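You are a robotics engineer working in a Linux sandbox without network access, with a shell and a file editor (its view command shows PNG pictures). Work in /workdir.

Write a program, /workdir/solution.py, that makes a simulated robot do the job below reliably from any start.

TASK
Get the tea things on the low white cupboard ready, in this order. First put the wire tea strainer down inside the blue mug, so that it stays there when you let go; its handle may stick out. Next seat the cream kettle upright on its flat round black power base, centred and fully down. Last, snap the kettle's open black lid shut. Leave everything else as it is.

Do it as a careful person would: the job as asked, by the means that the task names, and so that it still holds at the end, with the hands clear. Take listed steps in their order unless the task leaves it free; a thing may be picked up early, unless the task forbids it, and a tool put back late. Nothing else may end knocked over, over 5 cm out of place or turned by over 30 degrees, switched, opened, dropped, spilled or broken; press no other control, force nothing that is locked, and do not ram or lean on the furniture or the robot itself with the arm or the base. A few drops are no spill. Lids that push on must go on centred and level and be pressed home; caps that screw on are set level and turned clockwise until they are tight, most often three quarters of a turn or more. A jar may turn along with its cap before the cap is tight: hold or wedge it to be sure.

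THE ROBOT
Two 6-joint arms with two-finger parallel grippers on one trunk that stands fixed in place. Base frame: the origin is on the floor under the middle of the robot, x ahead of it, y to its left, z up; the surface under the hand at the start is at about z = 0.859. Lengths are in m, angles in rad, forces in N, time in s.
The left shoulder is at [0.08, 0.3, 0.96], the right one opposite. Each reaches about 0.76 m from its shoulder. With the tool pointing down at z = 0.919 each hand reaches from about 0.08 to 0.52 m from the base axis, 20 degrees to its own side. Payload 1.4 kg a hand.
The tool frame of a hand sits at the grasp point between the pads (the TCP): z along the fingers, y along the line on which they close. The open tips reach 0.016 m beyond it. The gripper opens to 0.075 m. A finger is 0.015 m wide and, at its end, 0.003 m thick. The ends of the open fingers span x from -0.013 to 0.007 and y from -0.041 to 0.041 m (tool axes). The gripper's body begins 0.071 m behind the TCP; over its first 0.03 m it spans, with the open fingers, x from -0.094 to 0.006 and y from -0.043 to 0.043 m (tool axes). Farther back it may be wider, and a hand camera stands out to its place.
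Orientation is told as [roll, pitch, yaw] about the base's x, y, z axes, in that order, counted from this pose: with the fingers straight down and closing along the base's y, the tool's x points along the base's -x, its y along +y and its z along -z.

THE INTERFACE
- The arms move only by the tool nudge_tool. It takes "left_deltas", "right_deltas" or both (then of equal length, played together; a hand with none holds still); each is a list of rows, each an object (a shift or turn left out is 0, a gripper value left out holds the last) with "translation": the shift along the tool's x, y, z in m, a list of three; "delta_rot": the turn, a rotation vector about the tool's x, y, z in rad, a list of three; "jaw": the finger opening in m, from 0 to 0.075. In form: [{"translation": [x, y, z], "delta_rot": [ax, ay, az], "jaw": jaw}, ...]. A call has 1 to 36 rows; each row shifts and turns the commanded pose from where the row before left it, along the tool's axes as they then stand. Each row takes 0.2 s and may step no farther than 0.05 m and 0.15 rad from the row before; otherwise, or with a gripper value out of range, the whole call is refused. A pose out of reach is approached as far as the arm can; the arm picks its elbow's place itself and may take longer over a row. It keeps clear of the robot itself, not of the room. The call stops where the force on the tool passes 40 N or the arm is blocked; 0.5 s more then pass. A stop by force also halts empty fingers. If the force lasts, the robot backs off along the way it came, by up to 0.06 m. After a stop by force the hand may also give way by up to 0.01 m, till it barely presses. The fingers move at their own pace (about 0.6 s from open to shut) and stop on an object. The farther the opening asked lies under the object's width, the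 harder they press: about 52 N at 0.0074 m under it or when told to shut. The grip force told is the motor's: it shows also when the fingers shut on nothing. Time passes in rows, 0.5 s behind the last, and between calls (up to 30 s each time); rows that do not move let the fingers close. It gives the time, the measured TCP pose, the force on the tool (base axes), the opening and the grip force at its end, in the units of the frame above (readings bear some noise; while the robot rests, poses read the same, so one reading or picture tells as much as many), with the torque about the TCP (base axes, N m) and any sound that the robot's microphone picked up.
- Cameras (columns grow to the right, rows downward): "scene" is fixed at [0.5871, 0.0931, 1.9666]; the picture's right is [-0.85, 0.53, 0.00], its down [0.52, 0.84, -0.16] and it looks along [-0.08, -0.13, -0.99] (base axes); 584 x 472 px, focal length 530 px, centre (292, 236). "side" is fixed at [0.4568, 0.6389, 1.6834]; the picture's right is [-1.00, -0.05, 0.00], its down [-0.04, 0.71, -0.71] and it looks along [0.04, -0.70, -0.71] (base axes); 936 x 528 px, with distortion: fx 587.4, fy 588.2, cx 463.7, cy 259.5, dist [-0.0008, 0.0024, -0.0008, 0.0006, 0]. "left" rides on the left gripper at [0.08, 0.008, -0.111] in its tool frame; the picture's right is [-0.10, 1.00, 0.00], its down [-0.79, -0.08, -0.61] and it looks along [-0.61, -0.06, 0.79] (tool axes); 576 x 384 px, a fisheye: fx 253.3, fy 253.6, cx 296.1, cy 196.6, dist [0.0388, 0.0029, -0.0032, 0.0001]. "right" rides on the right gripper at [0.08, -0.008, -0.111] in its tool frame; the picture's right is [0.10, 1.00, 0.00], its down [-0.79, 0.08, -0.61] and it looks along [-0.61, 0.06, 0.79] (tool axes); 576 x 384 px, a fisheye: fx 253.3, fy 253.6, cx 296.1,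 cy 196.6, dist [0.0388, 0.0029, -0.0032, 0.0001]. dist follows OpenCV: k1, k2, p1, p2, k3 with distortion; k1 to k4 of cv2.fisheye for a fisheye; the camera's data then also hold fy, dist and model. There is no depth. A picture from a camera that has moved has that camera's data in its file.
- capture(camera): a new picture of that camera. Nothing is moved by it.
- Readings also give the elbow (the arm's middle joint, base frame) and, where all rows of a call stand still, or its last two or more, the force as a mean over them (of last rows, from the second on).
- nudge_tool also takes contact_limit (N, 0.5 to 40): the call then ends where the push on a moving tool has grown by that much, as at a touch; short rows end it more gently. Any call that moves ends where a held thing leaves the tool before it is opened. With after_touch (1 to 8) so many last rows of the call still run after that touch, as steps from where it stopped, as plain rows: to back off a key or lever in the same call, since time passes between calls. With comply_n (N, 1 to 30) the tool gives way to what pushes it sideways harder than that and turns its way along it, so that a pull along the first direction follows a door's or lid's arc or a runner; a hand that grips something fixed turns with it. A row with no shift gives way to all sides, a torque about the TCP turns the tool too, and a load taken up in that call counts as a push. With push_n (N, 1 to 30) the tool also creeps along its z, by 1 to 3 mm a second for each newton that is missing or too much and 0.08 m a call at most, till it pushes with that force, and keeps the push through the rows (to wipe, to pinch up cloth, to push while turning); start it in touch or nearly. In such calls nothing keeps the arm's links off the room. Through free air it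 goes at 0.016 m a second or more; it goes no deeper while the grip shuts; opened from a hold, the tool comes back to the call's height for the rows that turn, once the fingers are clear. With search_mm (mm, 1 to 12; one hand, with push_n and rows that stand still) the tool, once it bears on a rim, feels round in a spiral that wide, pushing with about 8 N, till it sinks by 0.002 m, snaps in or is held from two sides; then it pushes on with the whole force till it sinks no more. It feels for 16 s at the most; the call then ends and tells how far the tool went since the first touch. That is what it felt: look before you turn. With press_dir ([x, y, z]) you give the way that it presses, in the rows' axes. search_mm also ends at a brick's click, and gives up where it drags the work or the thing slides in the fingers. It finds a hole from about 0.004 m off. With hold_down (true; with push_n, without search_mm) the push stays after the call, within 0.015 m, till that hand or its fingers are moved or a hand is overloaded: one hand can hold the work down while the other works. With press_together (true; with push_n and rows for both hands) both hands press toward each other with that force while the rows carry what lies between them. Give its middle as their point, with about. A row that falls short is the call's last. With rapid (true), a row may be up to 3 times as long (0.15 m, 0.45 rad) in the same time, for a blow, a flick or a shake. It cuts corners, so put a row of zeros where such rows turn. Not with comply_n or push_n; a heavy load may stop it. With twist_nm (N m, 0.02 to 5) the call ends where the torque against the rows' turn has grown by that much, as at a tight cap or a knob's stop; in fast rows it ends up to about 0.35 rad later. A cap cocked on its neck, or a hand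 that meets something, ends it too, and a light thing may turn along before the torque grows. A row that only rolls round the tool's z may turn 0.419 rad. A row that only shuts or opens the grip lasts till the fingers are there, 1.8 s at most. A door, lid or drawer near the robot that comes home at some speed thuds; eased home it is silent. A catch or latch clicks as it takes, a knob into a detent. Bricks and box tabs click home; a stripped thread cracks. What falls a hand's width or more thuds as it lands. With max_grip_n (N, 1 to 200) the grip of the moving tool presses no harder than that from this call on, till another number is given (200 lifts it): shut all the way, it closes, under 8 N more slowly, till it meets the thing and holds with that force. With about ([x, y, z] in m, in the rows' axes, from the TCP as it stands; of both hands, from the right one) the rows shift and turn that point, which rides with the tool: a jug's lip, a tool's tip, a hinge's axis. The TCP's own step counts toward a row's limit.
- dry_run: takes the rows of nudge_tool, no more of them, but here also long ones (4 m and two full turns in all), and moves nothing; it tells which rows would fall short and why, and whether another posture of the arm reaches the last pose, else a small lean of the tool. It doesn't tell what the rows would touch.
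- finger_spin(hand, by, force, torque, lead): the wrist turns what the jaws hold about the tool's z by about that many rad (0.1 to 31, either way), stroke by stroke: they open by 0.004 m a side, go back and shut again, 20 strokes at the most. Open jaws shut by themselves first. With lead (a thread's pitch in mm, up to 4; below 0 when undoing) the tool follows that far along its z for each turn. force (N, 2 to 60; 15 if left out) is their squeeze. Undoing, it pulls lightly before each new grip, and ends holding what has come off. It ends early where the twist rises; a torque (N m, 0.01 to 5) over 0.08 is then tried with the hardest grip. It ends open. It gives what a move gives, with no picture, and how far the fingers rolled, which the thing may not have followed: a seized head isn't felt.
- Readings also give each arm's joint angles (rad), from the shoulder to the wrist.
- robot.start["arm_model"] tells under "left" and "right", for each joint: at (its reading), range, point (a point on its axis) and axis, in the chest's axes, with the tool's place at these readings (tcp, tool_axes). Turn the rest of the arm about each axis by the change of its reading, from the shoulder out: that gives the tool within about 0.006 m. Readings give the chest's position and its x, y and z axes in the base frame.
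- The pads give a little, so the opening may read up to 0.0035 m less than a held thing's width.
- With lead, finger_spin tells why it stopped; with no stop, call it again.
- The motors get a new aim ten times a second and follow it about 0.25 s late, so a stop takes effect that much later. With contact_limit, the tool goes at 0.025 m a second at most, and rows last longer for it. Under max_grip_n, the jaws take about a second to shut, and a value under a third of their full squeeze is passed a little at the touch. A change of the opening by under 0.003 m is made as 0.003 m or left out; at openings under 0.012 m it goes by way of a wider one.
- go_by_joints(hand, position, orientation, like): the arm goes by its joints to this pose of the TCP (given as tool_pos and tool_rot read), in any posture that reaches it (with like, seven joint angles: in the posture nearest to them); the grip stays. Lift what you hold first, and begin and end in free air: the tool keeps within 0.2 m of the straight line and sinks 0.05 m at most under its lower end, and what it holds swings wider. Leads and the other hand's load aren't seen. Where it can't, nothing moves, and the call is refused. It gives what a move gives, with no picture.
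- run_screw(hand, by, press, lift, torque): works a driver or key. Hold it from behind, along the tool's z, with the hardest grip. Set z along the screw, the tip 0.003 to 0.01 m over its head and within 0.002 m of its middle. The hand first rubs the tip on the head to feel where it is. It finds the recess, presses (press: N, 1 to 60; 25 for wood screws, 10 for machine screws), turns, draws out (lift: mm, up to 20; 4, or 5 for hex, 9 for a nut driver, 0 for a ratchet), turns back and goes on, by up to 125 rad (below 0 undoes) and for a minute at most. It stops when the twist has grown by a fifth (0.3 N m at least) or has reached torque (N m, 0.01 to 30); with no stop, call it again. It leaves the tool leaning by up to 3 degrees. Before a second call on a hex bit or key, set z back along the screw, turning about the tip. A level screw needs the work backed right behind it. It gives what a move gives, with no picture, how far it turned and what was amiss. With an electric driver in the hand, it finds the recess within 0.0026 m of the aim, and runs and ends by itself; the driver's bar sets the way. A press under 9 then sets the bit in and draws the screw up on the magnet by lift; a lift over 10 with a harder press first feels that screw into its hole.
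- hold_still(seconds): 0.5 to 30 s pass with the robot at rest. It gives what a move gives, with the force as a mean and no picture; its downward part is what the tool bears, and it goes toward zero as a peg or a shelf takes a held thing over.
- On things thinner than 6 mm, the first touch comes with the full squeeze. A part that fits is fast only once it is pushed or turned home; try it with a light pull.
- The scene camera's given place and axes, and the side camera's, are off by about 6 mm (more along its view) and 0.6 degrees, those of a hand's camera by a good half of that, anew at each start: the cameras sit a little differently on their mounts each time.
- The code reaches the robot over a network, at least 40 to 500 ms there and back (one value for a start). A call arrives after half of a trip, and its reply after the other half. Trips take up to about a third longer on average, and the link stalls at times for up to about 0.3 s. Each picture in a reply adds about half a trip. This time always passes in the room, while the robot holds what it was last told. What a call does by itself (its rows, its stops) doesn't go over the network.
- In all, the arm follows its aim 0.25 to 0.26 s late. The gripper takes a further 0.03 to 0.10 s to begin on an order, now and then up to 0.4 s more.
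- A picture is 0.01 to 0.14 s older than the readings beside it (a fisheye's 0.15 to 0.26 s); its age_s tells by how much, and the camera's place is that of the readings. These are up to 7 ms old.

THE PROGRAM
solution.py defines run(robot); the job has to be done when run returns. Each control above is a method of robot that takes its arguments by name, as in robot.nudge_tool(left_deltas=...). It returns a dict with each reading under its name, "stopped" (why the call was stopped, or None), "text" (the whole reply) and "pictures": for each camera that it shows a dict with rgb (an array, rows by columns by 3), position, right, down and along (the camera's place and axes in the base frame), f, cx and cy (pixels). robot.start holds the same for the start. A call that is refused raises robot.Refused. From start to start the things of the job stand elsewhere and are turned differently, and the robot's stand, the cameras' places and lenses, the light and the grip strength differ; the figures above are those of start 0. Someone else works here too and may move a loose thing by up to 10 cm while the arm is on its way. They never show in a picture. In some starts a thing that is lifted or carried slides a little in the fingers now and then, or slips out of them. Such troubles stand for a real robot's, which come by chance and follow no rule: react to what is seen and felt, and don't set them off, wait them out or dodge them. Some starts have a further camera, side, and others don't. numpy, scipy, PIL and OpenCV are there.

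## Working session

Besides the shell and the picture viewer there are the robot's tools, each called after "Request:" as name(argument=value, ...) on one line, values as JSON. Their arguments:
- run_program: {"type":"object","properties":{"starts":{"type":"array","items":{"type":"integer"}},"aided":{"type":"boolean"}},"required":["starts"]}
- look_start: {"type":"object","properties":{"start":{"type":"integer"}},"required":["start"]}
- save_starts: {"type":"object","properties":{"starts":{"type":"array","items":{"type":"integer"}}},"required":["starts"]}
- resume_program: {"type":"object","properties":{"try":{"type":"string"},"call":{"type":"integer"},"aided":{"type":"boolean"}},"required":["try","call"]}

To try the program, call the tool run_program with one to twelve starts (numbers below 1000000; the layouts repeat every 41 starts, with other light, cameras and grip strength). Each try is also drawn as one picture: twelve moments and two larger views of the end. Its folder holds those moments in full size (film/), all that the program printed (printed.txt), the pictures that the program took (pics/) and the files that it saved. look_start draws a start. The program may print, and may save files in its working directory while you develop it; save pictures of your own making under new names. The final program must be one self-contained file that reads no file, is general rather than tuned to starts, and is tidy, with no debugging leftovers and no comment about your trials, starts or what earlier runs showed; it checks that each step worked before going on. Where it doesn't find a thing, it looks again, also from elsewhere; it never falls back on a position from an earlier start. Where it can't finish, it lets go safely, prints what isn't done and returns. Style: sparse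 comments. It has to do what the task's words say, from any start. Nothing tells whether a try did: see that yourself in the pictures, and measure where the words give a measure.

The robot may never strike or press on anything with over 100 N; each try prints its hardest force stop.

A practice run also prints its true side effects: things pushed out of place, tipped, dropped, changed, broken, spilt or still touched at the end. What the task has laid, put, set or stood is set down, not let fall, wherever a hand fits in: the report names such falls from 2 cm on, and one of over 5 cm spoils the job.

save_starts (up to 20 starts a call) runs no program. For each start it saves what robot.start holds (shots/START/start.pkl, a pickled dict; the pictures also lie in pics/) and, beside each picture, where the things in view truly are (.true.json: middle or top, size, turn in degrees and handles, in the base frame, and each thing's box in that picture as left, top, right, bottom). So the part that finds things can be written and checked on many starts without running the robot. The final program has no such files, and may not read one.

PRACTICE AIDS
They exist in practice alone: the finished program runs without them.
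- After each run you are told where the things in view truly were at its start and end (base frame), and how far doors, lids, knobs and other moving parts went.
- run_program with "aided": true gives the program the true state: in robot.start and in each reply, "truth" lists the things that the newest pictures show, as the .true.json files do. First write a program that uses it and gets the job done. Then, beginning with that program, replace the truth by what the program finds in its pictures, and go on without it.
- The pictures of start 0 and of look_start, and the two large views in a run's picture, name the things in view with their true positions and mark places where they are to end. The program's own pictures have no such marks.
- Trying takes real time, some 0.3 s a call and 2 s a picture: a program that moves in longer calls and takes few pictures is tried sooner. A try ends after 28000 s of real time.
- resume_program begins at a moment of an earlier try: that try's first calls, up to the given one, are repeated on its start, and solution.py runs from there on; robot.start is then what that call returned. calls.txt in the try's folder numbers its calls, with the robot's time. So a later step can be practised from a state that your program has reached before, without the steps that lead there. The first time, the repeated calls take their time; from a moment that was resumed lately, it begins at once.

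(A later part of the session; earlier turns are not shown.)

```bash
cd /workdir; cat src/e_sight.py
```

```text
# ---------------------------------------------------------------- where everything is

THINGS = ("kettle", "mug", "base", "strainer", "blender")
BLOCKS = ("scene", "left joints", "right joints", "left mount", "right mount", "wobble") + THINGS
BLOCK = {name: slice(6 * i, 6 * i + 6) for i, name in enumerate(BLOCKS)}
DOUBT = {"scene": [0.005, 0.005, 0.009, 0.008, 0.008, 0.008],
         "joints": [0.012, 0.03, 0.04, 0.045, 0.03, 0.05],
         "mount": [0.003, 0.003, 0.005, 0.005, 0.005, 0.005],
         "wobble": [0.0012, 0.0012, 0.0012, 0.004, 0.004, 0.004],
         "kettle": [0.008, 0.008, 0.0004, 0.002, 0.002, 0.08],
         "mug": [0.008, 0.008, 0.0004, 0.002, 0.002, 0.2],
         "base": [0.008, 0.008, 0.002, 0.02, 0.02, 0.001],
         "strainer": [0.008, 0.008, 0.002, 0.04, 0.02, 0.08],
         "blender": [0.012, 0.012, 0.0004, 0.002, 0.002, 0.004]}
LYING = pose([0, 0, 0.033], turn(-0.235 * Y_AXIS))
OVERTURNED = pose([0, 0, 0.003], turn(np.pi * X_AXIS))
SEARCH_X, SEARCH_Y = (0.28, 0.86), (-0.56, 0.46)


def small_pose(v):
    return pose(v[..., :3], turn(v[..., 3:]))


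def pose_change(A, B):
    D = np.linalg.inv(A) @ B
    return np.concatenate([D[..., :3, 3], turn_of(D[..., :3, :3])], -1)


def yaw_of(T):
    return np.arctan2(T[1, 0], T[0, 0])


def tilt_of(T):
    return np.arccos(np.clip(T[2, 2], -1, 1))


class Sight:
    """One Kalman filter over the cameras' mounts, the joints' offsets and the poses of the things."""

    def __init__(self):
        self.rng = np.random.default_rng(0)
        self.value = {name: np.zeros(6) if "joints" in name else np.eye(4) for name in BLOCKS if name not in THINGS}
        self.cov = np.diag(np.concatenate([DOUBT[name.split()[-1]] for name in BLOCKS]) ** 2)
        self.holder = {}
        self.joints, self.jaw = {}, {}
        self.lid = LID_OPEN

    def read(self, reply):
        for hand in SIDE:
            self.joints[hand] = inverse(hand, read_pose(reply, hand))[0]
            self.jaw[hand] = reply[hand + "_gripper_width"]

    def posture(self, hand):
        return self.joints[hand] + self.value[hand + " joints"]

    def tool(self, hand):
        return forward(hand, self.posture(hand))[0]

    def where(self, name):
        return self.tool(self.holder[name]) @ self.value[name] if name in self.holder else self.value[name]

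    def loosen(self, name, doubt, pivot=(0, 0, 0)):
        link = np.eye(6)
        link[:3, 3:] = np.cross(pivot, np.eye(3)).T
        self.cov[BLOCK[name], BLOCK[name]] += link @ np.diag(np.square(doubt)) @ link.T

    def put(self, name, T, doubt=None, holder=None):
        self.value[name] = T
        self.holder.pop(name, None)
        if holder:
            self.holder[name] = holder
        self.cov[BLOCK[name]], self.cov[:, BLOCK[name]] = 0, 0
        self.loosen(name, DOUBT[name] if doubt is None else doubt)

    def hand_over(self, name, holder, doubt):
        """From now on the thing rides with that hand, or with none."""
        T = self.where(name)
        self.put(name, np.linalg.inv(self.tool(holder)) @ T if holder else T, doubt, holder)

    def forget(self, name):
        self.value.pop(name, None)
        self.holder.pop(name, None)

    def state(self):
        return dict(self.value), self.cov.copy()

    def restore(self, state):
        self.value, self.cov = dict(state[0]), state[1].copy()

    def frames(self, camera, picture, x):
        """Poses of the camera, the tools and the things for changes x of the state."""
        def block(name):
            return self.value[name] @ small_pose(x[..., BLOCK[name]])

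        poses = {h: forward(h, self.posture(h) + x[..., BLOCK[h + " joints"]])[0] for h in SIDE}
        if camera in SIDE:
            poses[camera] = poses[camera] @ block("wobble")
            poses["camera"] = poses[camera] @ picture.pose @ block(camera + " mount")
        else:
            poses["camera"] = picture.pose @ block("scene")
        for name in THINGS:
            if name in self.value:
                poses[name] = poses[self.holder[name]] @ block(name) if name in self.holder else block(name)
        return poses

    def now(self, camera, picture):
        return self.frames(camera, picture, np.zeros(len(self.cov)))

    def prepare(self, camera, picture):
        """Ties a hand's picture to its tool and masks the robot."""
        if camera in SIDE:
            picture.pose = np.linalg.inv(forward(camera, self.joints[camera])[0]) @ picture.pose
        poses = self.now(camera, picture)
        seen_from = np.linalg.inv(poses["camera"])
        for hand in SIDE:
            if hand == camera:
                for hull in gripper_hulls(self.jaw[hand]):
                    picture.cover(place(seen_from @ poses[hand], hull), 4)
            else:
                centres, radii = robot_balls(hand, self.posture(hand), self.jaw[hand])
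                picture.cover_balls(place(seen_from, centres), radii + 0.002)

    def in_view(self, picture, poses, name):
        """The part of a thing's outline that nothing hides, and what share of it that is."""
        T, eye = poses[name], poses["camera"][:3, 3]
        table = outline(name, spot(np.linalg.inv(T), eye), self.lid)
        points = place(T, table[:, :3])
        keep = picture.free[picture.cell(picture.pixels(place(np.linalg.inv(poses["camera"]), points)))] > 0
        far = np.linalg.norm(eye - points, axis=1, keepdims=True)
        rays = points[:, None] + ((eye - points) / far)[:, None] * np.minimum(np.arange(0.012, 0.42, 0.011), far)[..., None]
        for part in ("kettle", "kettle handle", "kettle lid", "mug", "blender") + ("strainer",) * ("strainer" in self.holder):
            owner = part.split()[0]
            if owner not in poses or (part == "kettle lid" and self.lid < 1) or (owner == name != "kettle"):
                continue
            gap = from_part(part, (rays - poses[owner][:3, 3]) @ poses[owner][:3, :3]).min(1)
            keep &= gap > (-0.007 if owner == name else 0.001)
        return table[keep], keep.mean()

    def agreement(self, picture, poses, name):
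        """Share of the visible outline that lies on edges, and the share that is visible."""
        table, share = self.in_view(picture, poses, name)
        if len(table) < 8:
            return 0.0, 0.0
        uv, normal = picture.project(np.linalg.inv(poses["camera"]) @ poses[name], table)
        offset, clear = picture.nearest_edges(uv, normal, table[:, 9], 2)
        return float(np.mean(clear * (np.abs(offset) < (1.8 if picture.fisheye else 1.2)))), share

    def rough_fit(self, camera, picture, names):
        """The change of state that brings the outlines near to the edges, by sampling."""
        poses = self.now(camera, picture)
        tables = {name: self.in_view(picture, poses, name)[0] for name in names}
        tables = {name: table[::1 + len(table) // 70] for name, table in tables.items() if len(table) >= 8}
        values, vectors = np.linalg.eigh(self.cov)
        root = vectors * np.sqrt(np.maximum(values, 0))
        best = np.zeros((1, len(root)))
        for width, spread, count in ((1.2, 6, 1500), (0.5, 4, 900), (0.25, 2, 700), (0.12, 1, 500)) if tables else ():
            draws = best[self.rng.integers(len(best), size=count)] + width * self.rng.normal(size=(count, len(root))) @ root.T
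            draws = np.vstack([best, draws, np.zeros(len(root))])
            poses = self.frames(camera, picture, draws)
            seen_from = np.linalg.inv(poses["camera"])
            merit = sum(len(t) * picture.support(seen_from @ poses[name], t, spread) for name, t in tables.items())
            best = draws[np.argsort(-merit)[:8]]
        return best[0]

    def fit(self, camera, picture, names, x):
        """Iterated Kalman update from the change x; gives the new change and covariance."""
        n = len(x)
        prior = np.linalg.inv(self.cov + 1e-12 * np.eye(n))
        information = prior
        for reach in (5, 4, 3, 3, 2, 2) if picture.fisheye else (3, 3, 2, 2, 1.5):
            probes = self.frames(camera, picture, x + 1e-5 * np.vstack([np.zeros(n), np.eye(n)]))
            poses = {name: T[0] for name, T in probes.items()}
            information, pull = prior.copy(), -prior @ x
            for name in names:
                table = self.in_view(picture, poses, name)[0]
                if len(table) < 8:
                    continue
                seen = np.linalg.inv(probes["camera"]) @ probes[name]
                link = pose_change(seen[0], seen[1:]).T / 1e-5
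                uv, normal = picture.project(seen[0], table)
                offset, clear = picture.nearest_edges(uv, normal, table[:, 9], reach)
                weight = clear / (1 + (2.5 * offset / reach) ** 2)
                nudged = picture.pixels(place(seen[0] @ small_pose(1e-5 * np.eye(6)), table[:, :3]))
                J = ((nudged - uv) * normal).sum(-1).T / 1e-5
                H = J.T @ (J * weight[:, None])
                # The shapes are known to about half a millimetre, however many points agree.
                trust = np.linalg.inv(np.eye(6) + H @ np.diag(np.square([4e-4] * 3 + [3e-3] * 3)))
                information += link.T @ trust @ H @ link
                pull += link.T @ trust @ J.T @ (weight * offset)
            x = x + np.linalg.solve(information, pull)
        cov = np.linalg.inv(information)
        return x, (cov + cov.T) / 2

    def update(self, camera, picture, names):
        """Takes in a picture; tells for each thing how well it agrees and how much of it is in view."""
        names = [name for name in names if name in self.value]
        fits = []
        for start in (np.zeros(len(self.cov)), self.rough_fit(camera, picture, names)):
            x, cov = self.fit(camera, picture, names, start)
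            poses = self.frames(camera, picture, x)
            verdict = {name: self.agreement(picture, poses, name) for name in names}
            surprise = x @ np.linalg.solve(self.cov + 1e-12 * np.eye(len(x)), x)
            fits.append((sum(good * share for good, share in verdict.values()) - 0.002 * surprise, x, cov, verdict))
        _, x, self.cov, verdict = max(fits, key=lambda f: f[0])
        for name in self.value:
            change = x[BLOCK[name]]
            self.value[name] = self.value[name] + change if "joints" in name else self.value[name] @ small_pose(change)
        self.put("wobble", np.eye(4))
        return verdict

    def merit(self, picture, poses, name, T):
        table, share = self.in_view(picture, {**poses, name: T}, name)
        if len(table) < 8:
            return 0.25
        seen = np.linalg.inv(poses["camera"]) @ T
        good = (self.agreement(picture, {**poses, name: T}, name)[0] + picture.support(seen[None], table, 2)[0]) / 2
        if name == "base" or (name == "blender" and not picture.fisheye):
            good *= 0.4 + 0.6 * picture.dark_share(place(seen, circle(0.05, BASE_FLOOR if name == "base" else 0.356)[0]))
        return good * share + 0.25 * (1 - share)

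    def polish(self, picture, poses, name, T, spin=0.09):
        """Shifts and turns a thing on the cupboard until its outline lies best."""
        seen_from = np.linalg.inv(poses["camera"])
        for width, spread in ((1.0, 2), (0.4, 1), (0.15, 1)):
            table = self.in_view(picture, {**poses, name: T}, name)[0]
            if len(table) < 8:
                break
            d = self.rng.normal(size=(200, 3)) * width * [0.005, 0.005, spin]
            draws = pose(T[:3, 3] + d * [1, 1, 0], turn(d[:, 2:] * UP) @ T[:3, :3])
            T = draws[picture.support(seen_from @ draws, table, spread).argmax()]
        return T

    def find_mug_handle(self, picture, poses, T):
        eye, seen_from = poses["camera"][:3, 3], np.linalg.inv(poses["camera"])
        draws = T @ pose(np.zeros(3), turn(np.arange(-np.pi, np.pi, 0.07)[:, None] * UP))
        merits = []
        for draw in draws:
            table = mug_handle_outline(spot(np.linalg.inv(draw), eye))
            merits.append(len(table) and len(table) * (picture.support((seen_from @ draw)[None], table, 1, 0.35)[0] - 0.35))
        return draws[np.argmax(merits)]

    def search(self, camera, picture, name, lie=np.eye(4), near=None, radius=0.13):
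        """Merit and pose of the best place for a thing that rests on the cupboard as lie."""
        poses = self.now(camera, picture)
        seen_from, eye = np.linalg.inv(poses["camera"]), poses["camera"][:3, 3]
        turns = [0.0] if name in ("base", "blender") else np.arange(-np.pi, np.pi, np.pi / (6 if name == "mug" else 18))
        step, cell = 0.008, 0.2 if len(turns) > 1 else 0.064
        xs, ys = (SEARCH_X, SEARCH_Y) if near is None else [(c - radius, c + radius) for c in near[:2]]
        found = []
        for x0 in np.arange(*xs, cell):
            for y0 in np.arange(*ys, cell):
                grid = np.mgrid[x0:min(x0 + cell, xs[1]):step, y0:min(y0 + cell, ys[1]):step, 0:1].reshape(3, -1).T
                for yaw in turns:
                    T = standing(0, 0, yaw) @ lie
                    table = outline(name, spot(np.linalg.inv(shifted(T, grid.mean(0))), eye), self.lid)
                    if name == "blender":
                        table = table[table[:, 9] == DARK]
                    merit = picture.support(seen_from @ shifted(T, grid), table[::1 + len(table) // 45], 3)
                    found.append((merit.max(), shifted(T, grid[merit.argmax()])))
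        found.sort(key=lambda f: -f[0])
        best, tried = (0.0, None), []
        for _, T in found:
            if any(np.abs(pose_change(T, other) / ([0.03] * 3 + [0.5] * 3)).max() < 1 for other in tried):
                continue
            tried.append(T)
            T = self.polish(picture, poses, name, T, 0.09 * (len(turns) > 1))
            best = max(best, (self.merit(picture, poses, name, T), T), key=lambda b: b[0])
            if len(tried) >= 10:
                break
        if name == "mug" and best[1] is not None:
            T = self.find_mug_handle(picture, poses, best[1])
            best = self.merit(picture, poses, name, T), T
        return best
```

```bash
cd /workdir; cat src/f_body.py src/g_look.py
```

```text
# ---------------------------------------------------------------- moving

STIFFNESS = np.array([80.0, 80.0, 80.0, 10.0, 10.0, 10.0])
SLACK = np.array([0.0025, 0.007, 0.006, 0.005, 0.005, 0.005])
SLACK_PER_NEWTON = np.array([0.0001, 0.0011, 0.0005, 0.0007, 0.0, 0.0])
OPEN = 0.075
HOME = {hand: pose([0.3, 0.42 * side, 1.12], tool_axes(0.3 * side, 0.9)) for hand, side in SIDE.items()}


class Trouble(Exception):
    pass


def other(hand):
    return "left" if hand == "right" else "right"


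def sag(hand, q, point):
    """How far each joint gives for a newton that hangs at a point of the tool."""
    heights = spot(forward(hand, q[..., None, :] + 1e-4 * np.eye(7, 6))[0], point)[..., 2]
    return (heights[..., :6] - heights[..., 6:]) / 1e-4 / STIFFNESS


class Arms:
    """Moves the arms to true poses, allowing for the offsets, the sag and the friction of the joints."""

    def __init__(self, robot):
        self.robot, self.sight, self.room = robot, Sight(), Room()
        self.rng = np.random.default_rng(1)
        self.aim = {hand: read_pose(robot.start, hand) for hand in SIDE}
        self.way = {hand: np.zeros(6) for hand in SIDE}
        self.load = dict.fromkeys(SIDE)
        self.take(robot.start)

    def take(self, reply):
        self.reply = reply
        self.sight.read(reply)

    def tool(self, hand):
        return self.sight.tool(hand)

    def lag(self, hand):
        return inverse(hand, self.aim[hand])[0] - self.sight.joints[hand]

    def command(self, hand, q):
        """Sets the joints' aim outright. Unlike rows, this allows the wide lag of a loaded arm."""
        T = forward(hand, np.clip(q, Q_LOW + 0.005, Q_HIGH - 0.005))[0]
        angles = Rotation.from_matrix(T[:3, :3] @ FINGERS_DOWN).as_euler("xyz")
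        self.take(self.robot.go_by_joints(hand=hand, position=T[:3, 3].tolist(), orientation=angles.tolist(),
                                          like=list(self.reply[hand + "_joint angles"])))
        self.aim[hand], self.way[hand] = T, np.zeros(6)
        return self.reply["stopped"]

    def follow(self, hand, postures, jaw=None, step=0.03, angle=0.1, **options):
        """Goes through the postures; tells why it stopped early, if it did."""
        sight = self.sight
        before = q = sight.joints[hand]
        way = self.way[hand]
        lag = np.clip(self.lag(hand) - SLACK * way, -0.03, 0.03)
        aims = []
        for wanted in postures - sight.value[hand + " joints"]:
            way = np.where(np.abs(wanted - q) > 7e-4, np.sign(wanted - q), way)
            aims.append(np.clip(wanted + lag + SLACK * way, Q_LOW, Q_HIGH))
            q = wanted
        poses, path = forward(hand, np.array(aims))[0], [self.aim[hand]]
        for i, T in enumerate(poses):
            if i + 1 == len(poses) or len(between(path[-1], poses[i + 1], step, angle)) > 1:
                path += list(between(path[-1], T, step, angle))
        rows = rows_along(path[0], path[1:])
        if jaw is not None:
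            rows[0]["jaw"] = jaw
        for i in range(0, len(rows), 36):
            self.take(self.robot.nudge_tool(**{hand + "_deltas": rows[i:i + 36]}, **options))
            stopped = self.reply["stopped"] or ("out of reach" in self.reply["text"] and "out of reach")
            if stopped:
                self.command(hand, sight.joints[hand])
                return stopped
        stuck = (np.abs(sight.joints[hand] - before) < 4e-4) & (np.abs(q - before) > 7e-4)
        self.aim[hand], self.way[hand] = path[-1], np.where(stuck, 0.4 * way, way)
        return None

    def slide(self, hand, *poses, step=0.015, angle=0.06, **options):
        poses = [self.tool(hand), *poses]
        postures, margin = inverse(hand, np.concatenate([between(A, B, 0.01, 0.05) for A, B in zip(poses, poses[1:])]))
        if margin.min() < -0.1:
            raise Trouble(f"the {hand} hand can't go straight to {poses[-1][:3, 3].round(3)}")
        return self.follow(hand, postures, step=step, angle=angle, **options)

    def settle(self, hand, T, within=0.001, point=(0, 0, 0), tries=4):
        """Goes until a point that rides with the tool is where the pose T puts it; tells how far it is off."""
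        for attempt in range(tries + 1):
            now = self.tool(hand)
            miss = np.linalg.norm(spot(now, point) - spot(T, point))
            there = miss < within and np.linalg.norm(pose_change(now, T)[3:]) < 0.01 + 4 * within
            if there or attempt == tries or self.slide(hand, T):
                return miss

    def grip(self, hand, jaw, **options):
        self.take(self.robot.nudge_tool(**{hand + "_deltas": [{"jaw": jaw}]}, **options))
        return self.sight.jaw[hand]

    def furnish(self, hand):
        """Brings the room up to date for moves of this hand."""
        sight, room = self.sight, self.room
        room.things = {name: sight.where(name) for name in THINGS if name in sight.value and sight.holder.get(name) != hand}
        if "blender" in room.things:
            room.wall = room.things["blender"][0, 3] + CUPBOARD_BACK
        room.lid_open = sight.lid > 0.3
        T, (shoulder, elbow, knuckle, wrist, _) = forward(other(hand), sight.posture(other(hand)))
        room.extra = [(shoulder, elbow, 0.05), (elbow, knuckle, 0.05), (wrist, T[:3, 3], 0.1)]
        return room

    def ease(self, hand, poses, jaw, room_wanted=0.02, **contacts):
        """For many tool poses: 1 with room to spare round the arm and in its joints, 0 with none."""
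        q, margin = inverse(hand, poses)
        offset = self.sight.value[hand + " joints"]
        margin = np.minimum(margin + 0.05, np.minimum(q - offset - Q_LOW, Q_HIGH - q + offset).min(-1))
        result = np.minimum(margin / 0.2, 1)
        reached = result > 0
        gap = self.room.clearance(hand, q[reached], jaw, **contacts)
        result[reached] = np.minimum(result[reached], gap / room_wanted)
        return result

    def travel(self, hand, T, jaw=None, want=0.03, step=0.04, angle=0.13):
        room, width = self.furnish(hand), max(self.sight.jaw[hand], jaw or 0)
        goal, margin = inverse(hand, T)
        for room_wanted in (want, 0.5 * want) if margin > -0.05 else ():
            path = find_way(lambda q: room.clearance(hand, q, width, self.load[hand]),
                            self.sight.posture(hand), goal, self.rng, room_wanted)
            if path is not None:
                stopped = self.follow(hand, path, jaw, step, angle)
                if stopped:
                    raise Trouble(f"the {hand} hand was stopped: {stopped}")
                return
        raise Trouble(f"no free way for the {hand} hand")

    def go_home(self, hand):
        if np.linalg.norm(pose_change(self.tool(hand), HOME[hand])[:3]) > 0.04:
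            self.travel(hand, HOME[hand])
# ---------------------------------------------------------------- looking

AGREES = {"kettle": 0.55, "mug": 0.4, "base": 0.55, "strainer": 0.5, "blender": 0.45}
FOUND = {"kettle": 0.42, "mug": 0.38, "base": 0.42, "strainer": 0.55, "blender": 0.33}
LOOKOUTS = (("right", pose([0.34, -0.2, 1.14], tool_axes(0.0, 0.55))), ("left", pose([0.34, 0.2, 1.14], tool_axes(-0.2, 0.55))))


class Lost(Trouble):
    pass


class Watcher(Arms):
    def __init__(self, robot):
        super().__init__(robot)
        self.verdict, self.last = {}, {}
        self.doubted, self.handled = set(THINGS), False
        self.fitted = dict.fromkeys(SIDE, np.zeros(6))

    def picture(self, camera):
        sight = self.sight
        if camera in SIDE:
            self.take(self.robot.hold_still(seconds=0.5))
            # The joints' offsets change with the posture.
            change = np.abs(sight.joints[camera] - self.fitted[camera]).max()
            sight.loosen(camera + " joints", min(change, 1.0) * np.array([0.004, 0.01, 0.012, 0.015, 0.012, 0.012]))
            self.fitted[camera] = sight.joints[camera]
        picture = Picture(self.robot.capture(camera=camera)["pictures"][camera])
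        sight.prepare(camera, picture)
        self.last[camera] = picture
        return picture

    def take_in(self, camera, picture):
        """Fits what is known to a picture. What isn't where it was is marked as doubted."""
        sight = self.sight
        for name in THINGS:
            if name not in sight.holder:
                sight.loosen(name, [0.0005, 0.0005, 0, 0, 0, 0.003])
        before, names, widened = sight.state(), [name for name in THINGS if name not in self.doubted], set()
        while True:
            self.verdict = sight.update(camera, picture, names)
            odd = {name for name, (good, share) in self.verdict.items() if share > 0.3 and good < AGREES[name]}
            if not odd:
                return
            self.doubted |= odd & widened
            names, widened = [name for name in names if name not in self.doubted], widened | odd
            sight.restore(before)
            for name in widened - self.doubted:
                sight.loosen(name, [0.008, 0.008, 0.008, 0.05, 0.2, 0.05] if name in sight.holder else DOUBT[name])

    def look(self, camera, *needed):
        self.take_in(camera, self.picture(camera))
        for name in needed:
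            if name in self.doubted:
                raise Lost(f"the {name} isn't where it was")

    def seen(self, name):
        return name not in self.doubted and self.verdict.get(name, (0, 0))[1] > 0.2

    def vantage(self, hand, near, *names):
        """A free pose close to near from which the hand's camera sees these things well."""
        sight, picture = self.sight, self.last[hand]
        self.furnish(hand)
        d = self.rng.normal(size=(600, 6)) * self.rng.uniform(0.3, 1.3, (600, 1))
        draws = pose(near[:3, 3] + 0.08 * d[:, :3], near[:3, :3] @ turn(0.35 * d[:, 3:]))
        draws = draws[self.ease(hand, draws, sight.jaw[hand], 0.03, load=self.load[hand]) > 0.8]
        poses, best = sight.now(hand, picture), (-9.0, near)
        for T in draws[:120]:
            move = T @ np.linalg.inv(poses[hand])
            there = {name: move @ P if name == "camera" or sight.holder.get(name) == hand else P for name, P in poses.items()}
            merit = min(sight.in_view(picture, there, name)[1] - np.linalg.norm((there["camera"] - there[name])[:3, 3]) for name in names)
            best = max(best, (merit - 0.3 * np.abs(inverse(hand, T)[0] - inverse(hand, near)[0]).max(), T), key=lambda b: b[0])
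        return best[1]

    def seek(self, camera):
        """Searches a new picture for all that is doubted."""
        sight, picture = self.sight, self.picture(camera)
        self.take_in(camera, picture)
        for name in [name for name in ("kettle", "blender", "base", "mug", "strainer") if name in self.doubted]:
            merit, T = max((sight.search(camera, picture, name, lie) for lie in self.lies(name)), key=lambda found: found[0])
            if merit > FOUND[name]:
                sight.put(name, T)
                self.doubted.discard(name)
        self.take_in(camera, picture)

    def lies(self, name):
        return [LYING, OVERTURNED][:1 + self.handled] if name == "strainer" else [np.eye(4)]

    def find(self, *needed):
        """Makes sure of these things: from above, then with the arms out of the way, then from nearer by."""
        for attempt in range(3 + len(LOOKOUTS)):
            if not self.doubted.intersection(needed):
                return
            camera = "scene"
            if attempt == 1:
                for hand in SIDE:
                    if self.load[hand] is None:
                        self.go_home(hand)
            elif 2 <= attempt < 2 + len(LOOKOUTS):
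                camera, lookout = LOOKOUTS[attempt - 2]
                if self.load[camera] is not None:
                    continue
                self.travel(camera, lookout)
            self.seek(camera)
            if camera in SIDE:
                self.go_home(camera)
        if self.doubted.intersection(needed):
            raise Lost(f"can't find the {' or the '.join(self.doubted.intersection(needed))}")
```

```bash
cd /workdir; cat src/h_strainer.py; cat dev/exp7.py dev/devlib.py
```

```text
# ---------------------------------------------------------------- the strainer

PINCH_JAW = 0.04
STRAINER_BALLS = np.array([(0, 0, -0.004, 0.035), (0.04, 0, 0, 0.009), (-0.05, 0, 0, 0.009),
                           (-0.11, 0, 0, 0.009), (-0.133, 0, 0, 0.009)])


def balls_in_tool(held, balls):
    return np.hstack([place(held, balls[:, :3]), balls[:, 3:]])


def over(T, height):
    return shifted(backed(T, height / 2), UP * height / 2)


def pinch(S, along, dip, cant, roll):
    """Tool poses that pinch the handle's wires, and the strainer's pose in the tool once the pads have squared it."""
    along, dip, cant, roll = np.broadcast_arrays(along, dip, cant, roll)
    lean = turn(cant[..., None] * S[:3, 0])
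    wires = S[:3, 3] - along[..., None] * S[:3, 0]
    T = pose(wires, lean @ tool_axes(yaw_of(S), dip, roll))
    tips = [(x, y, 0.016) for x in (0.005, -0.008) for y in (-PINCH_JAW / 2, PINCH_JAW / 2)]
    height = np.maximum(wires[..., 2] - 0.01 - 0.01 * np.abs(cant), TABLE - 0.002)
    T = backed(T, ((height - place(T, tips)[..., 2].min(-1)) / -T[..., 2, 2])[..., None])
    return T, np.linalg.inv(T) @ pose(S[:3, 3], lean @ S[:3, :3])


def strainer_in_mug(M, yaw, tilt, side):
    """Poses of the strainer, bowl down, just over the mug's floor; the handle leans along yaw."""
    c, s, side = np.cos(tilt)[..., None], np.sin(tilt)[..., None], np.asarray(side)[..., None]
    x, z = -UP * c - heading(yaw) * s, (UP * s - heading(yaw) * c) * side
    position = M[:3, 3] + UP * (MUG_FLOOR + 0.002 + 0.046 * c) - 0.002 * side * heading(yaw)
    return pose(position, np.stack([x, np.cross(z, x), z], -1))


class StrainerJob(Watcher):
    def plan_dip(self, hand, held):
        """Merit and pose of the best way into the mug for the strainer as it is held."""
        yaw, tilt = combinations(np.arange(-1.6, 1.61, 0.1), np.arange(0.05, 0.56, 0.1))
        side = -np.sign(held[2, 2])
        down = strainer_in_mug(self.sight.where("mug"), yaw, tilt, side) @ np.linalg.inv(held)
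        merit = self.ease(hand, down, 0.035, touch=("mug",), skip=("strainer",))
        for T in (shifted(down, 0.11 * UP), shifted(backed(down, 0.07), 0.03 * UP)):
            merit[merit > 0] = np.minimum(merit[merit > 0], self.ease(hand, T[merit > 0], 0.035, skip=("strainer",)))
        merit += 0.1 - 0.3 * np.abs(tilt - 0.4) - 0.05 * np.abs(inverse(hand, down)[0][:, 4:]).sum(1)
        i = merit.argmax()
        return merit[i], (yaw[i], tilt[i], side)

    def rate_pinches(self, hand, tools):
        merit = self.ease(hand, tools, PINCH_JAW, 0.015, touch=("table",), skip=("strainer",))
        return np.minimum(merit, self.ease(hand, over(tools, 0.05), PINCH_JAW, 0.015, skip=("strainer",)))

    def pinches(self, S, hand, rolls):
        """The free pinches with their merits, best first."""
        ways = np.array(combinations([0.07, 0.082, 0.094], np.arange(1.0, 1.95, 0.15), [0, -0.2, 0.2, -0.38, 0.38], rolls)).T
        self.furnish(hand)
        merit = self.rate_pinches(hand, pinch(S, *ways.T)[0])
        merit -= 4 * np.abs(ways[:, 0] - 0.08) + 0.2 * np.abs(ways[:, 1] - 1.5) + 0.8 * np.abs(ways[:, 2]) + 0.1 * (hand == "left")
        return [(merit[i], ways[i]) for i in np.argsort(-merit) if merit[i] > -0.2]

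    def plan_pick(self, S):
        """Merit, hand and way of the best pinch that also goes into the mug, with the camera over the bowl."""
        best = (-1.0, None, None)
        for hand in ("right", "left"):
            for merit, way in self.pinches(S, hand, [np.pi]):
                if merit > best[0]:
                    best = max(best, (min(merit, self.plan_dip(hand, pinch(S, *way)[1])[0]), hand, way), key=lambda b: b[0])
        return best

    def plan_lay(self, hand, held):
        """Merit and tool pose for laying the held strainer down where it is easy to take up again."""
        room, blender = self.furnish(hand), self.sight.where("blender")[:3, 3]
        draws = self.rng.uniform([blender[0] - 0.17, blender[1], -np.pi], [blender[0], blender[1] + 0.55, np.pi], (1200, 3))
        lie = LYING if held[2, 2] < 0 else OVERTURNED
        S = pose(np.c_[draws[:, :2], np.full(len(draws), TABLE)], turn(draws[:, 2:] * UP)) @ lie
        balls = place(S, STRAINER_BALLS[:, :3])
        clear = (room.distance(balls, ("table", "strainer")) - STRAINER_BALLS[:, 3]).min(1) > 0.02
        S = S[clear & (balls[..., 0].min(1) > blender[0] + CUPBOARD_FRONT + 0.03)]
        tools = shifted(S @ np.linalg.inv(held), 0.002 * UP)
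        merit, best = self.rate_pinches(hand, tools), (-1.0, None)
        for i in np.argsort(-merit + 0.1 * np.abs(inverse(hand, tools)[0] - self.sight.posture(hand)).max(1))[:60]:
            if merit[i] > best[0] and best[0] < 0.8:
                best = max(best, (min(merit[i], self.plan_pick(S[i])[0]), tools[i]), key=lambda b: b[0])
        return best

    def pick_strainer(self, hand, way):
        sight = self.sight

        def tool_at(height):
            return over(pinch(sight.where("strainer"), *way)[0], height)

        self.travel(hand, tool_at(0.05), PINCH_JAW)
        self.look(hand, "strainer")
        self.settle(hand, tool_at(0.022), 0.002)
        self.look(hand, "strainer")
        self.settle(hand, tool_at(0.0), 0.0015, tries=3)
        self.handled = True
        self.grip(hand, 0.0)
        held = pinch(sight.where("strainer"), *way)[1]
        sight.put("strainer", held, [0.003, 0.001, 0.002, 0.05, 0.05, 0.03], hand)
        self.load[hand] = balls_in_tool(held, STRAINER_BALLS)
        self.slide(hand, over(self.tool(hand), 0.04))
        self.check_strainer(hand)

    def check_strainer(self, hand, *needed):
        sight = self.sight
        if sight.jaw[hand] < 0.006:
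            self.doubted.add("strainer")
            raise Lost("the strainer isn't in the fingers")
        sight.loosen("strainer", [0.001, 0.0005, 0.0005, 0.01, 0.03, 0.01], np.linalg.inv(sight.value["strainer"])[:3, 3])
        self.look(hand, "strainer", *needed)
        self.load[hand] = balls_in_tool(sight.value["strainer"], STRAINER_BALLS)

    def lay_strainer(self, hand):
        T = self.plan_lay(hand, self.sight.value["strainer"])[1]
        if T is None:
            raise Trouble("there is no place to lay the strainer down")
        self.travel(hand, over(T, 0.04))
        self.settle(hand, T, 0.002, tries=2)
        self.let_go(hand, "strainer", PINCH_JAW)
        self.slide(hand, over(self.tool(hand), 0.06))
        self.doubted.add("strainer")

    def dip_strainer(self, hand):
        """Lowers the held strainer into the mug and lets go; False if it is held the wrong way for that."""
        sight = self.sight
        self.furnish(hand)
        merit, way = self.plan_dip(hand, sight.value["strainer"])
        if merit < 0.1:
            return False

        def tool_at(height):
            return shifted(strainer_in_mug(sight.where("mug"), *way), UP * height) @ np.linalg.inv(sight.value["strainer"])

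        self.travel(hand, self.vantage(hand, tool_at(0.125), "mug"))
        self.check_strainer(hand, "mug")
        self.travel(hand, tool_at(0.125))
        self.check_strainer(hand, "mug")
        ring = sight.value["strainer"][:3, 3]
        for height, within, tries in ((0.095, 0.001, 4), (0.06, 0.0015, 2), (0.03, 0.002, 1), (0.0, 0.002, 2)):
            miss = self.settle(hand, tool_at(height), within, ring, tries)
            if miss > 0.012:
                break
        if miss > 0.012 and height > 0:
            self.slide(hand, tool_at(0.125))
            self.doubted.add("mug")
            raise Lost("the strainer didn't go into the mug")
        self.let_go(hand, "strainer", 0.035)
        sight.loosen("strainer", [0.002, 0.002, 0.002, 0.1, 0.15, 0.1])
        self.slide(hand, shifted(backed(self.tool(hand), 0.07), 0.03 * UP))
        self.look(hand)
        return True

    def let_go(self, hand, name, jaw):
        if name in self.sight.holder:
            self.sight.hand_over(name, None, [0.003, 0.003, 0.003, 0.02, 0.02, 0.02])
        self.load[hand] = None
        self.grip(hand, jaw)

    def strainer_is_in(self):
        x, y, z = spot(np.linalg.inv(self.sight.where("mug")), self.sight.where("strainer")[:3, 3])
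        return self.seen("strainer") and "mug" not in self.doubted and np.hypot(x, y) < 0.02 and z < 0.075

    def put_strainer_in_mug(self):
        sight = self.sight
        for _ in range(10):
            hand = sight.holder.get("strainer")
            try:
                if hand and sight.jaw[hand] < 0.006:
                    self.let_go(hand, "strainer", PINCH_JAW)
                    self.slide(hand, over(self.tool(hand), 0.03))
                    self.doubted.add("strainer")
                elif hand:
                    self.find("mug")
                    if "strainer" in self.doubted or not self.dip_strainer(hand):
                        self.lay_strainer(hand)
                else:
                    self.find(*THINGS)
                    if self.strainer_is_in():
                        return
                    S = sight.where("strainer")
                    merit, hand, way = self.plan_pick(S)
                    if merit < 0.15:
                        options = [(merit, hand, way) for hand in SIDE for merit, way in self.pinches(S, hand, [0, np.pi])[:1]]
                        if not options:
                            raise Trouble("the strainer is out of reach")
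                        _, hand, way = max(options, key=lambda option: option[0])
                    self.go_home(other(hand))
                    self.pick_strainer(hand, way)
            except Lost as reason:
                print(f"Trying again: {reason}.")
        raise Trouble("the strainer isn't in the mug")
def run(robot):
    B=StrainerJob(robot); S=B.sight
    try:
        B.seek('scene')
        for h in SIDE:
            B.slide(h,shifted(B.tool(h),[0,0,0.07]),step=0.03); B.go_home(h)
        B.seek('scene')
        B.put_strainer_in_mug(); print('DONE'); tell(B,'tea strainer','mug')
    except Trouble as e: print('TROUBLE',e)
    pad()

import pickle,sys,time
sys.path.insert(0,'/workdir/dev')
from common import things_to_truth
np.set_printoptions(precision=3,suppress=True,linewidth=200)
COUNT=[0]; LOG=[]
def draw(sight,camera,pic,tag=''):
    im=(255*(pic.data['rgb']/255.)**0.7).astype('u1'); poses=sight.now(camera,pic)
    for n in THINGS:
        if n not in poses: continue
        t=sight.in_view(pic,poses,n)[0]
        if len(t)<2: continue
        uv,nn=pic.project(np.linalg.inv(poses['camera'])@poses[n],t); d,q=pic.nearest_edges(uv,nn,t[:,9],2)
        for u,dd,qq in zip(uv,d,q): cv2.circle(im,tuple(np.round(u).astype(int)),1,(0,255,0) if qq>0.3 and abs(dd)<1.3 else (255,0,0),-1)
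    im=im[::-1,::-1].copy() if pic.fisheye else im
    cv2.putText(im,f'{COUNT[0]} {tag}',(5,20),0,0.6,(255,255,0),2); cv2.imwrite(f'v{COUNT[0]:02d}.jpg',im[...,::-1])
def caller():
    f=sys._getframe(2)
    while f.f_code.co_name in ('look','take_in','check_strainer','check_kettle','_ti','seek'): f=f.f_back
    return f.f_code.co_name
_take_in=Watcher.take_in
def _ti(self,camera,pic):
    pre=(self.sight.state(),dict(self.sight.holder),dict(self.sight.joints),dict(self.sight.jaw),self.sight.lid,set(self.doubted))
    _take_in(self,camera,pic); COUNT[0]+=1; tag=caller(); draw(self.sight,camera,pic,tag)
    pickle.dump((camera,pic.data,pre),open(f'p{COUNT[0]:02d}.pkl','wb'))
    print(COUNT[0],f"t{self.reply['t']:.0f}",camera[0],tag[:14],' '.join(f'{n[:2]}{g*100:.0f}/{s*10:.0f}' for n,(g,s) in self.verdict.items() if s>0.1),*(['DOUBT',*self.doubted] if self.doubted else []),*[f'{n[:2]} j{self.sight.jaw[h]*1e3:.1f} at {self.sight.where(n)[:3,3]} in {self.sight.value[n][:3,3]}' for n,h in self.sight.holder.items()])
Watcher.take_in=_ti
def tell(B,*names,camera='scene'):
    for t in B.robot.capture(camera=camera).get('truth',[]):
        if t['name'] in names and 'top' not in t: print('   TRUE',t['name'],t.get('centre'),'yaw',t.get('yaw'),'tilt',t.get('tilt'),t.get('foot_top_z'),t.get('now') or '')
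_take=Arms.take
def _tk(self,r):
    _take(self,r)
    extra=[l for l in r.get('text','').split('\n') if l and not l.startswith(('t:','left_','right_','chest','truth','stops so far','left joints','right joints','taken'))]
    if r.get('stopped') or extra: print('  !!',r.get('stopped'),' | '.join(extra)[:300])
Arms.take=_tk
def pad(): print('\n'*1500)
```

```bash
cd /workdir; cat dev/exp2.py; echo ------; cat dev/exp6.py; echo ------; cat dev/load.py dev/common.py dev/t_plan.py dev/vs.py dev/pr.sh
```

```text
def run(robot):
    B,S=begin(robot); h='left'; LOG=[]
    look(B,h)
    back=lambda T,d: T@pose([0,0,-d],np.eye(3))
    tipz,dip=0.122,0.55
    def grasp():
        K=S.where('kettle'); R=K[:3,:3]@tool_axes(np.pi,dip)
        r=np.interp(tipz,[0.08,0.19],[0.0726,0.0594])
        return pose(spot(K,[r-0.001,0,tipz])-R@[-0.008,0,0.016],R)
    B.travel(h,back(grasp(),0.13)); look(B,h,'pre')
    B.slide(h,back(grasp(),0.08)); B.settle(h,back(grasp(),0.08)); look(B,h,'pre2')
    B.slide(h,back(grasp(),0.003)); B.settle(h,grasp(),tries=2)
    print('jaw',B.grip(h,0.0),B.reply['left_grip_force'],B.reply['left_force'],S.joints[h]); S.loosen('kettle',[0.002]*3+[0.01]*3); look(B,h,'gripped'); tell(B,'kettle')
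    S.put('kettle',np.linalg.inv(B.tool(h))@S.where('kettle'),[0.002]*3+[0.01]*3,h)
    K0=S.where('kettle'); K0=standing(*K0[:2,3],yaw_of(K0)); G0=S.value['kettle']; B.centre=spot(G0,[0.005,0,0.08])
    def state(tag):
        S.loosen('kettle',[0.001]*3+[0.02,0.06,0.02],(0.11,0,0.16)); S.loosen(h+' joints',[0.003,0.006,0.006,0.006,0.005,0.005]); look(B,h,tag)
        d=pose_change(B.aim[h],read_pose(B.reply,h)); lag=inverse(h,B.aim[h])[0]-S.joints[h]
        print('  ',B.reply['left_force'],S.jaw[h],'est',S.where('kettle')[:3,3],np.degrees(tilt_of(S.where('kettle'))).round(1),'slip',pose_change(G0,S.value['kettle']).round(3),'lag',(lag*1e3).round(0),'W',(lag/B.sag(h,S.joints[h]))[1:].round(1),f'err {np.linalg.norm(d[:3]):.3f} {np.linalg.norm(d[3:]):.2f}'); tell(B,'kettle')
    def to(K,**kw): return B.slide(h,K@np.linalg.inv(S.value['kettle']),batch=2,**kw)
    for dz,w in ((0.005,4),(0.015,8),(0.03,9),(0.03,9),(0.03,9)):
        to(shifted(K0,[0,0,dz]),weight=w); state(f'lift {dz} {w}')
    for n in (1,2,3):
        B.take(robot.nudge_tool(left_deltas=[{}]*n)); print('zero',n,B.reply['stopped'])
    Kb=S.where('base'); K1=standing(*Kb[:2,3],yaw_of(K0)-0.1)
    for k in (0.25,0.5,0.75,1,1,1):
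        K=standing(*(K0[:2,3]*(1-k)+k*K1[:2,3]),yaw_of(K0)-0.1*k)
        if to(shifted(K,[0,0,0.038])): break
        state(f'carry {k}')
    for n in (1,2,3,4,6):
        B.take(robot.nudge_tool(left_deltas=[{}]*n)); print('zero',n,B.reply['stopped'])
        if B.reply['stopped']: break
    pad()
------
def run(robot):
    B=Body(robot); S=B.sight; h='left'; LOG=[]
    K0=standing(0.5505,0.068,np.pi); T0=B.tool(h); G=np.linalg.inv(T0)@K0; B.centre=spot(G,[0.005,0,0.08])
    def cmd(q,tag):
        T=forward(h,q)[0]; rot=Rotation.from_matrix(T[:3,:3]@np.diag([-1.,1,-1])).as_euler('xyz'); t=B.reply['t']; q0=S.joints[h]
        r=robot.go_by_joints(hand=h,position=T[:3,3].tolist(),orientation=rot.tolist(),like=B.reply['left_joint angles']); _take(B,r)
        q1=S.joints[h]; r2=robot.hold_still(seconds=0.5); _take(B,r2)
        M=read_pose(B.reply,h); K=M@G; d=pose_change(T,M); LOG.append((q,q0,q1,S.joints[h],B.sag(h,S.joints[h]),tag))
        print(tag,f"dt{r['t']-t:.1f}",r['stopped'] or '',S.jaw[h],'K',K[:3,3].round(3),np.degrees(tilt_of(K)).round(1),'mv',((S.joints[h]-q0)*1e3).round(0),'lag',((q-S.joints[h])*1e3).round(0),'late',np.abs((S.joints[h]-q1)*1e3).max().round(0),f'err {np.linalg.norm(d[:3]):.3f} {np.linalg.norm(d[3:]):.2f}')
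    def to(K,W,tag,extra=0):
        q=inverse(h,K@np.linalg.inv(G))[0]; cmd(q+W*B.sag(h,q)+extra,tag)
    for w,z in ((4,0),(8,0.0),(11,0.01),(11,0.03),(11,0.045),(11,0.06)): to(shifted(K0,[0,0,z]),w,f'lift {w} {z}')
    tell(B,'kettle')
    K1=standing(0.702,0.293,np.pi+0.1)
    for k in (0.25,0.5,1): 
        to(shifted(standing(*(K0[:2,3]*(1-k)+k*K1[:2,3]),np.pi+0.1*k),[0,0,0.07]),11,f'carry {k}')
    tell(B,'kettle')
    K=shifted(K1,[0,0,0.07])
    for j in range(6):
        for a in (1,2,1,0,-1,-2,-1,0):
            e=np.zeros(6); e[j]=a*[0.008,0.02,0.02,0.02,0.02,0.02][j]; to(K,11,f'j{j+1} {a}',e)
    for z in (0.06,0.05,0.04,0.03,0.02): to(shifted(K1,[0,0,z]),11,f'down {z}')
    for w in (8,5,2,0): to(shifted(K1,[0,0,0.018]),w,f'unload {w}')
    tell(B,'kettle','kettle base')
    pickle.dump(LOG,open('log.pkl','wb')); pad()
------
import sys,time; sys.path[:0]=['/workdir/dev']
from common import *
for _f in sorted(glob.glob('/workdir/src/[a-y]_*.py')): exec(compile(open(_f).read(),_f,'exec'))
def draw(sight,camera,pic,k=1.5,names=None):
    im=cv2.resize((255*(pic.data['rgb']/255.)**0.7).astype('u1'),None,fx=k,fy=k,interpolation=cv2.INTER_CUBIC); poses=sight.now(camera,pic)
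    for n in names or THINGS:
        if n not in poses: continue
        t=sight.in_view(pic,poses,n)[0]
        if len(t)<2: continue
        uv,nn=pic.project(np.linalg.inv(poses['camera'])@poses[n],t); d,q=pic.nearest_edges(uv,nn,t[:,9],2)
        for u,dd,qq in zip(uv,d,q): cv2.circle(im,tuple(np.round((u+0.5)*k-0.5).astype(int)),1,(0,255,0) if qq>0.3 and abs(dd)<1.3 else (255,0,0),-1)
    return im[::-1,::-1].copy() if pic.fisheye else im
def sheet(ims,nc,out='/tmp/m1.png'):
    H=max(i.shape[0] for i in ims);W=max(i.shape[1] for i in ims); M=np.zeros((-(-len(ims)//nc)*H,nc*W,3),'u1')
    for k,i in enumerate(ims): M[k//nc*H:k//nc*H+i.shape[0],k%nc*W:k%nc*W+i.shape[1]]=i
    cv2.imwrite(out,M[...,::-1])
def true_pose(tr,n):
    T=standing(*tr[n]); return T@pose([0.045,0,0],np.eye(3))@LYING if n=='strainer' else T
def replay(run,k):
    camera,data,pre=pickle.load(open(glob.glob(f'/workdir/runs/{run}*')[-1]+f'/p{k:02d}.pkl','rb'))
    S=Sight(); S.restore(pre[0]); S.holder,S.joints,S.jaw,S.lid=pre[1:5]; p=Picture(data); S.prepare(camera,p); S.doubted=pre[5]
    return S,camera,p
def rectify(S,camera,p,T,xs,ys,px=0.00025):
    X,Y=np.meshgrid(np.arange(*xs,px),np.arange(*ys,px)); P=np.stack([X,Y,0*X],-1).reshape(-1,3)
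    uv=p.pixels(place(np.linalg.inv(S.now(camera,p)['camera'])@T,P)).reshape(X.shape+(2,)).astype('f4')
    return cv2.remap((255*(p.data['rgb']/255.)**0.7).astype('u1'),uv,None,cv2.INTER_CUBIC)
import json,glob,pickle,os
import numpy as np
np.set_printoptions(precision=4,suppress=True,linewidth=200)
def load_start(s): return pickle.load(open(f'/workdir/shots/{s}/start.pkl','rb'))
def things_to_truth(things):
    T={}
    for t in things: T.setdefault(t['name']+('_top' if 'top' in t else ''),t)
    o={}
    d=lambda a: np.array([np.cos(a),np.sin(a)])
    if 'kettle' in T:
        y=np.radians(T['kettle']['yaw']); c=np.array(T['kettle']['centre'][:2]); o['kettle']=np.r_[c-0.0315*d(y),y]
    if 'mug' in T:
        y=np.radians(T['mug']['yaw']); o['mug']=np.r_[np.array(T['mug']['centre'][:2])-0.0185*d(y),y]
    if 'mug_top' in T: o['mug']=np.r_[T['mug_top']['top'][:2],np.radians(T['mug_top']['yaw'])]
    if 'kettle base' in T: o['base']=np.r_[T['kettle base']['centre'][:2],np.radians(T['kettle base']['yaw'])]
    if 'tea strainer' in T:
        y=np.radians(T['tea strainer']['yaw']); o['strainer']=np.r_[np.array(T['tea strainer']['centre'][:2]),y]
    if 'blender' in T: o['blender']=np.r_[T['blender']['centre'][:2],0]
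    return o,T
def truth(s):
    th=[]
    for f in sorted(glob.glob(f'/workdir/shots/{s}/pics/*.true.json')): th+=json.load(open(f))['things']
    return things_to_truth(th)[0]
exec(open('/workdir/dev/load.py').read())
from multiprocessing import Pool
class Fake:
    def __init__(s,st): s.start=st
def job(s,cls):
    B=cls(Fake(load_start(s))); tr=truth(s)
    for n in tr: B.sight.put(n,true_pose(tr,n))
    for h in SIDE: B.sight.joints[h]=inverse(h,HOME[h])[0]
    B.doubted=set(); return B
def one(s):
    B=job(s,StrainerJob); S=B.sight.where('strainer'); t=time.time(); m,h,w=B.plan_pick(S); o=f'{s:2d} yaw{np.degrees(yaw_of(S)):4.0f} m{m:.2f}'
    if h: o+=f' {h[0]} {w[:3].round(2)}'
    if m<0.15:
        m,h,w=max([(m,h,w) for h in SIDE for m,w in B.pinches(S,h,[0,np.pi])[:1]],key=lambda o:o[0]); T,held=pinch(S,*w); B.sight.joints[h]=inverse(h,T)[0]; m2,T2=B.plan_lay(h,held)
        o+=f' TURN {m:.2f} {h[0]} {w.round(2)} {m2:.2f} {(T2@held)[:2,3].round(2)} {yaw_of(T2@held):.1f}'
    return o+f' {time.time()-t:.0f}s'
if __name__=='__main__':
    R=Pool(2).map(one,list(map(int,sys.argv[1:])) or range(40),1)
    for a,b in zip(R[::2],R[1::2]): print(a.ljust(50),b)
import sys,glob,cv2,numpy as np
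d=sorted(glob.glob('/workdir/runs/'+sys.argv[1]+'*'))[-1]; fs=sorted(glob.glob(d+'/v*.jpg'),key=lambda f:int(f.split('/v')[-1][:-4]))
if len(sys.argv)>2: fs=[f'{d}/v{int(k):02d}.jpg' for k in sys.argv[2:]]
ims=[cv2.imread(f) for f in fs]; ims=[cv2.resize(i,(int(i.shape[1]*384/i.shape[0]),384),interpolation=cv2.INTER_AREA) if i.shape[0]!=384 else i for i in ims]
nc=3 if len(ims)>4 else 2; H=384;W=max(i.shape[1] for i in ims); M=np.zeros((-(-len(ims)//nc)*H,nc*W,3),'u1')
for k,i in enumerate(ims): M[k//nc*H:k//nc*H+i.shape[0],k%nc*W:k%nc*W+i.shape[1]]=i
cv2.imwrite('/tmp/m1.png',M)
#!/bin/bash
for d in /workdir/runs/$1*; do echo "== $d"; grep -v '^$' $d/printed.txt | sed -E "${2:-s/ +/ /g}" | cut -c1-${3:-260}; done
```

```bash
cd /workdir; python dev/vs.py 019_start16 6 7 8 9 10 11; cat runs/019_start16/printed.txt | head -40
```

```text
1 t0 s run  DOUBT blender base strainer kettle mug
2 t0 s run ke78/9 mu56/10 ba79/10 st91/10 bl85/8
3 t15 s run ke80/9 mu57/10 ba82/10 st76/10 bl85/9
4 t15 s run ke79/9 mu57/10 ba85/10 st77/10 bl86/9
5 t22 r pick_strainer st82/7 bl100/2
6 t26 r pick_strainer st90/8
7 t32 r pick_strainer st75/6 bl86/2 st j17.0 at [ 0.366 -0.13   0.93 ] in [ 0.074  0.002 -0.027]
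8 t42 r dip_strainer ke61/2 mu49/4 ba100/4 st99/6 st j17.0 at [ 0.494 -0.165  1.002] in [ 0.086 -0.    -0.017]
9 t47 r dip_strainer st100/5 st j17.0 at [ 0.551 -0.1    1.038] in [ 0.085 -0.001 -0.016]
10 t62 r dip_strainer ke61/2 mu72/4 ba100/2 st100/4
DONE
   TRUE tea strainer [0.576, -0.079, 0.952] yaw -162.0 tilt 77 [0.857, 1.047] 
   TRUE mug [0.544, -0.078, 0.907] yaw 159.0 tilt 0 [0.86, 0.955] 


























[ WARN:0@0.016] global loadsave.cpp:275 findDecoder imread_('/workdir/runs/019_start16/v11.jpg'): can't open/read file: check file path/integrity
Traceback (most recent call last):
  File "/workdir/dev/vs.py", line 4, in <module>
    ims=[cv2.imread(f) for f in fs]; ims=[cv2.resize(i,(int(i.shape[1]*384/i.shape[0]),384),interpolation=cv2.INTER_AREA) if i.shape[0]!=384 else i for i in ims]
                                                                                                                             ^^^^^^^
AttributeError: 'NoneType' object has no attribute 'shape'
```

```bash
cd /workdir; python dev/vs.py 019_start16 5 6 7 8 9 10; ls runs/019_start16 runs/019_start16/film; cat runs/019_start16/calls.txt | cut -c1-150
```

```text
runs/019_start16:
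calls.txt
film
film.png
p01.pkl
p02.pkl
p03.pkl
p04.pkl
p05.pkl
p06.pkl
p07.pkl
p08.pkl
p09.pkl
p10.pkl
pics
printed.txt
solution.py
v01.jpg
v02.jpg
v03.jpg
v04.jpg
v05.jpg
v06.jpg
v07.jpg
v08.jpg
v09.jpg
v10.jpg

runs/019_start16/film:
00_0s.png
01_0s.png
02_15s.png
03_15s.png
04_21s.png
05_26s.png
06_40s.png
07_46s.png
08_51s.png
09_57s.png
10_63s.png
11_63s.png
1 0.2 s capture
2 9.0 s nudge_tool
3 11.3 s nudge_tool
4 12.8 s nudge_tool
5 15.0 s nudge_tool
6 15.2 s capture
7 20.9 s nudge_tool
8 22.1 s hold_still
9 22.4 s capture
10 24.4 s nudge_tool
11 25.8 s hold_still
12 26.0 s capture
13 27.7 s nudge_tool
14 29.1 s nudge_tool
15 30.9 s nudge_tool
16 32.1 s hold_still
17 32.3 s capture
18 40.3 s nudge_tool
19 41.5 s hold_still
20 41.8 s capture
21 45.7 s nudge_tool
22 47.0 s hold_still
23 47.2 s capture
24 49.4 s nudge_tool
25 50.4 s nudge_tool
26 51.3 s nudge_tool
27 53.1 s nudge_tool
28 54.0 s nudge_tool
29 55.4 s nudge_tool
30 56.5 s nudge_tool
31 57.7 s nudge_tool
32 60.2 s nudge_tool
33 61.5 s hold_still
34 61.7 s capture
35 62.9 s capture
```

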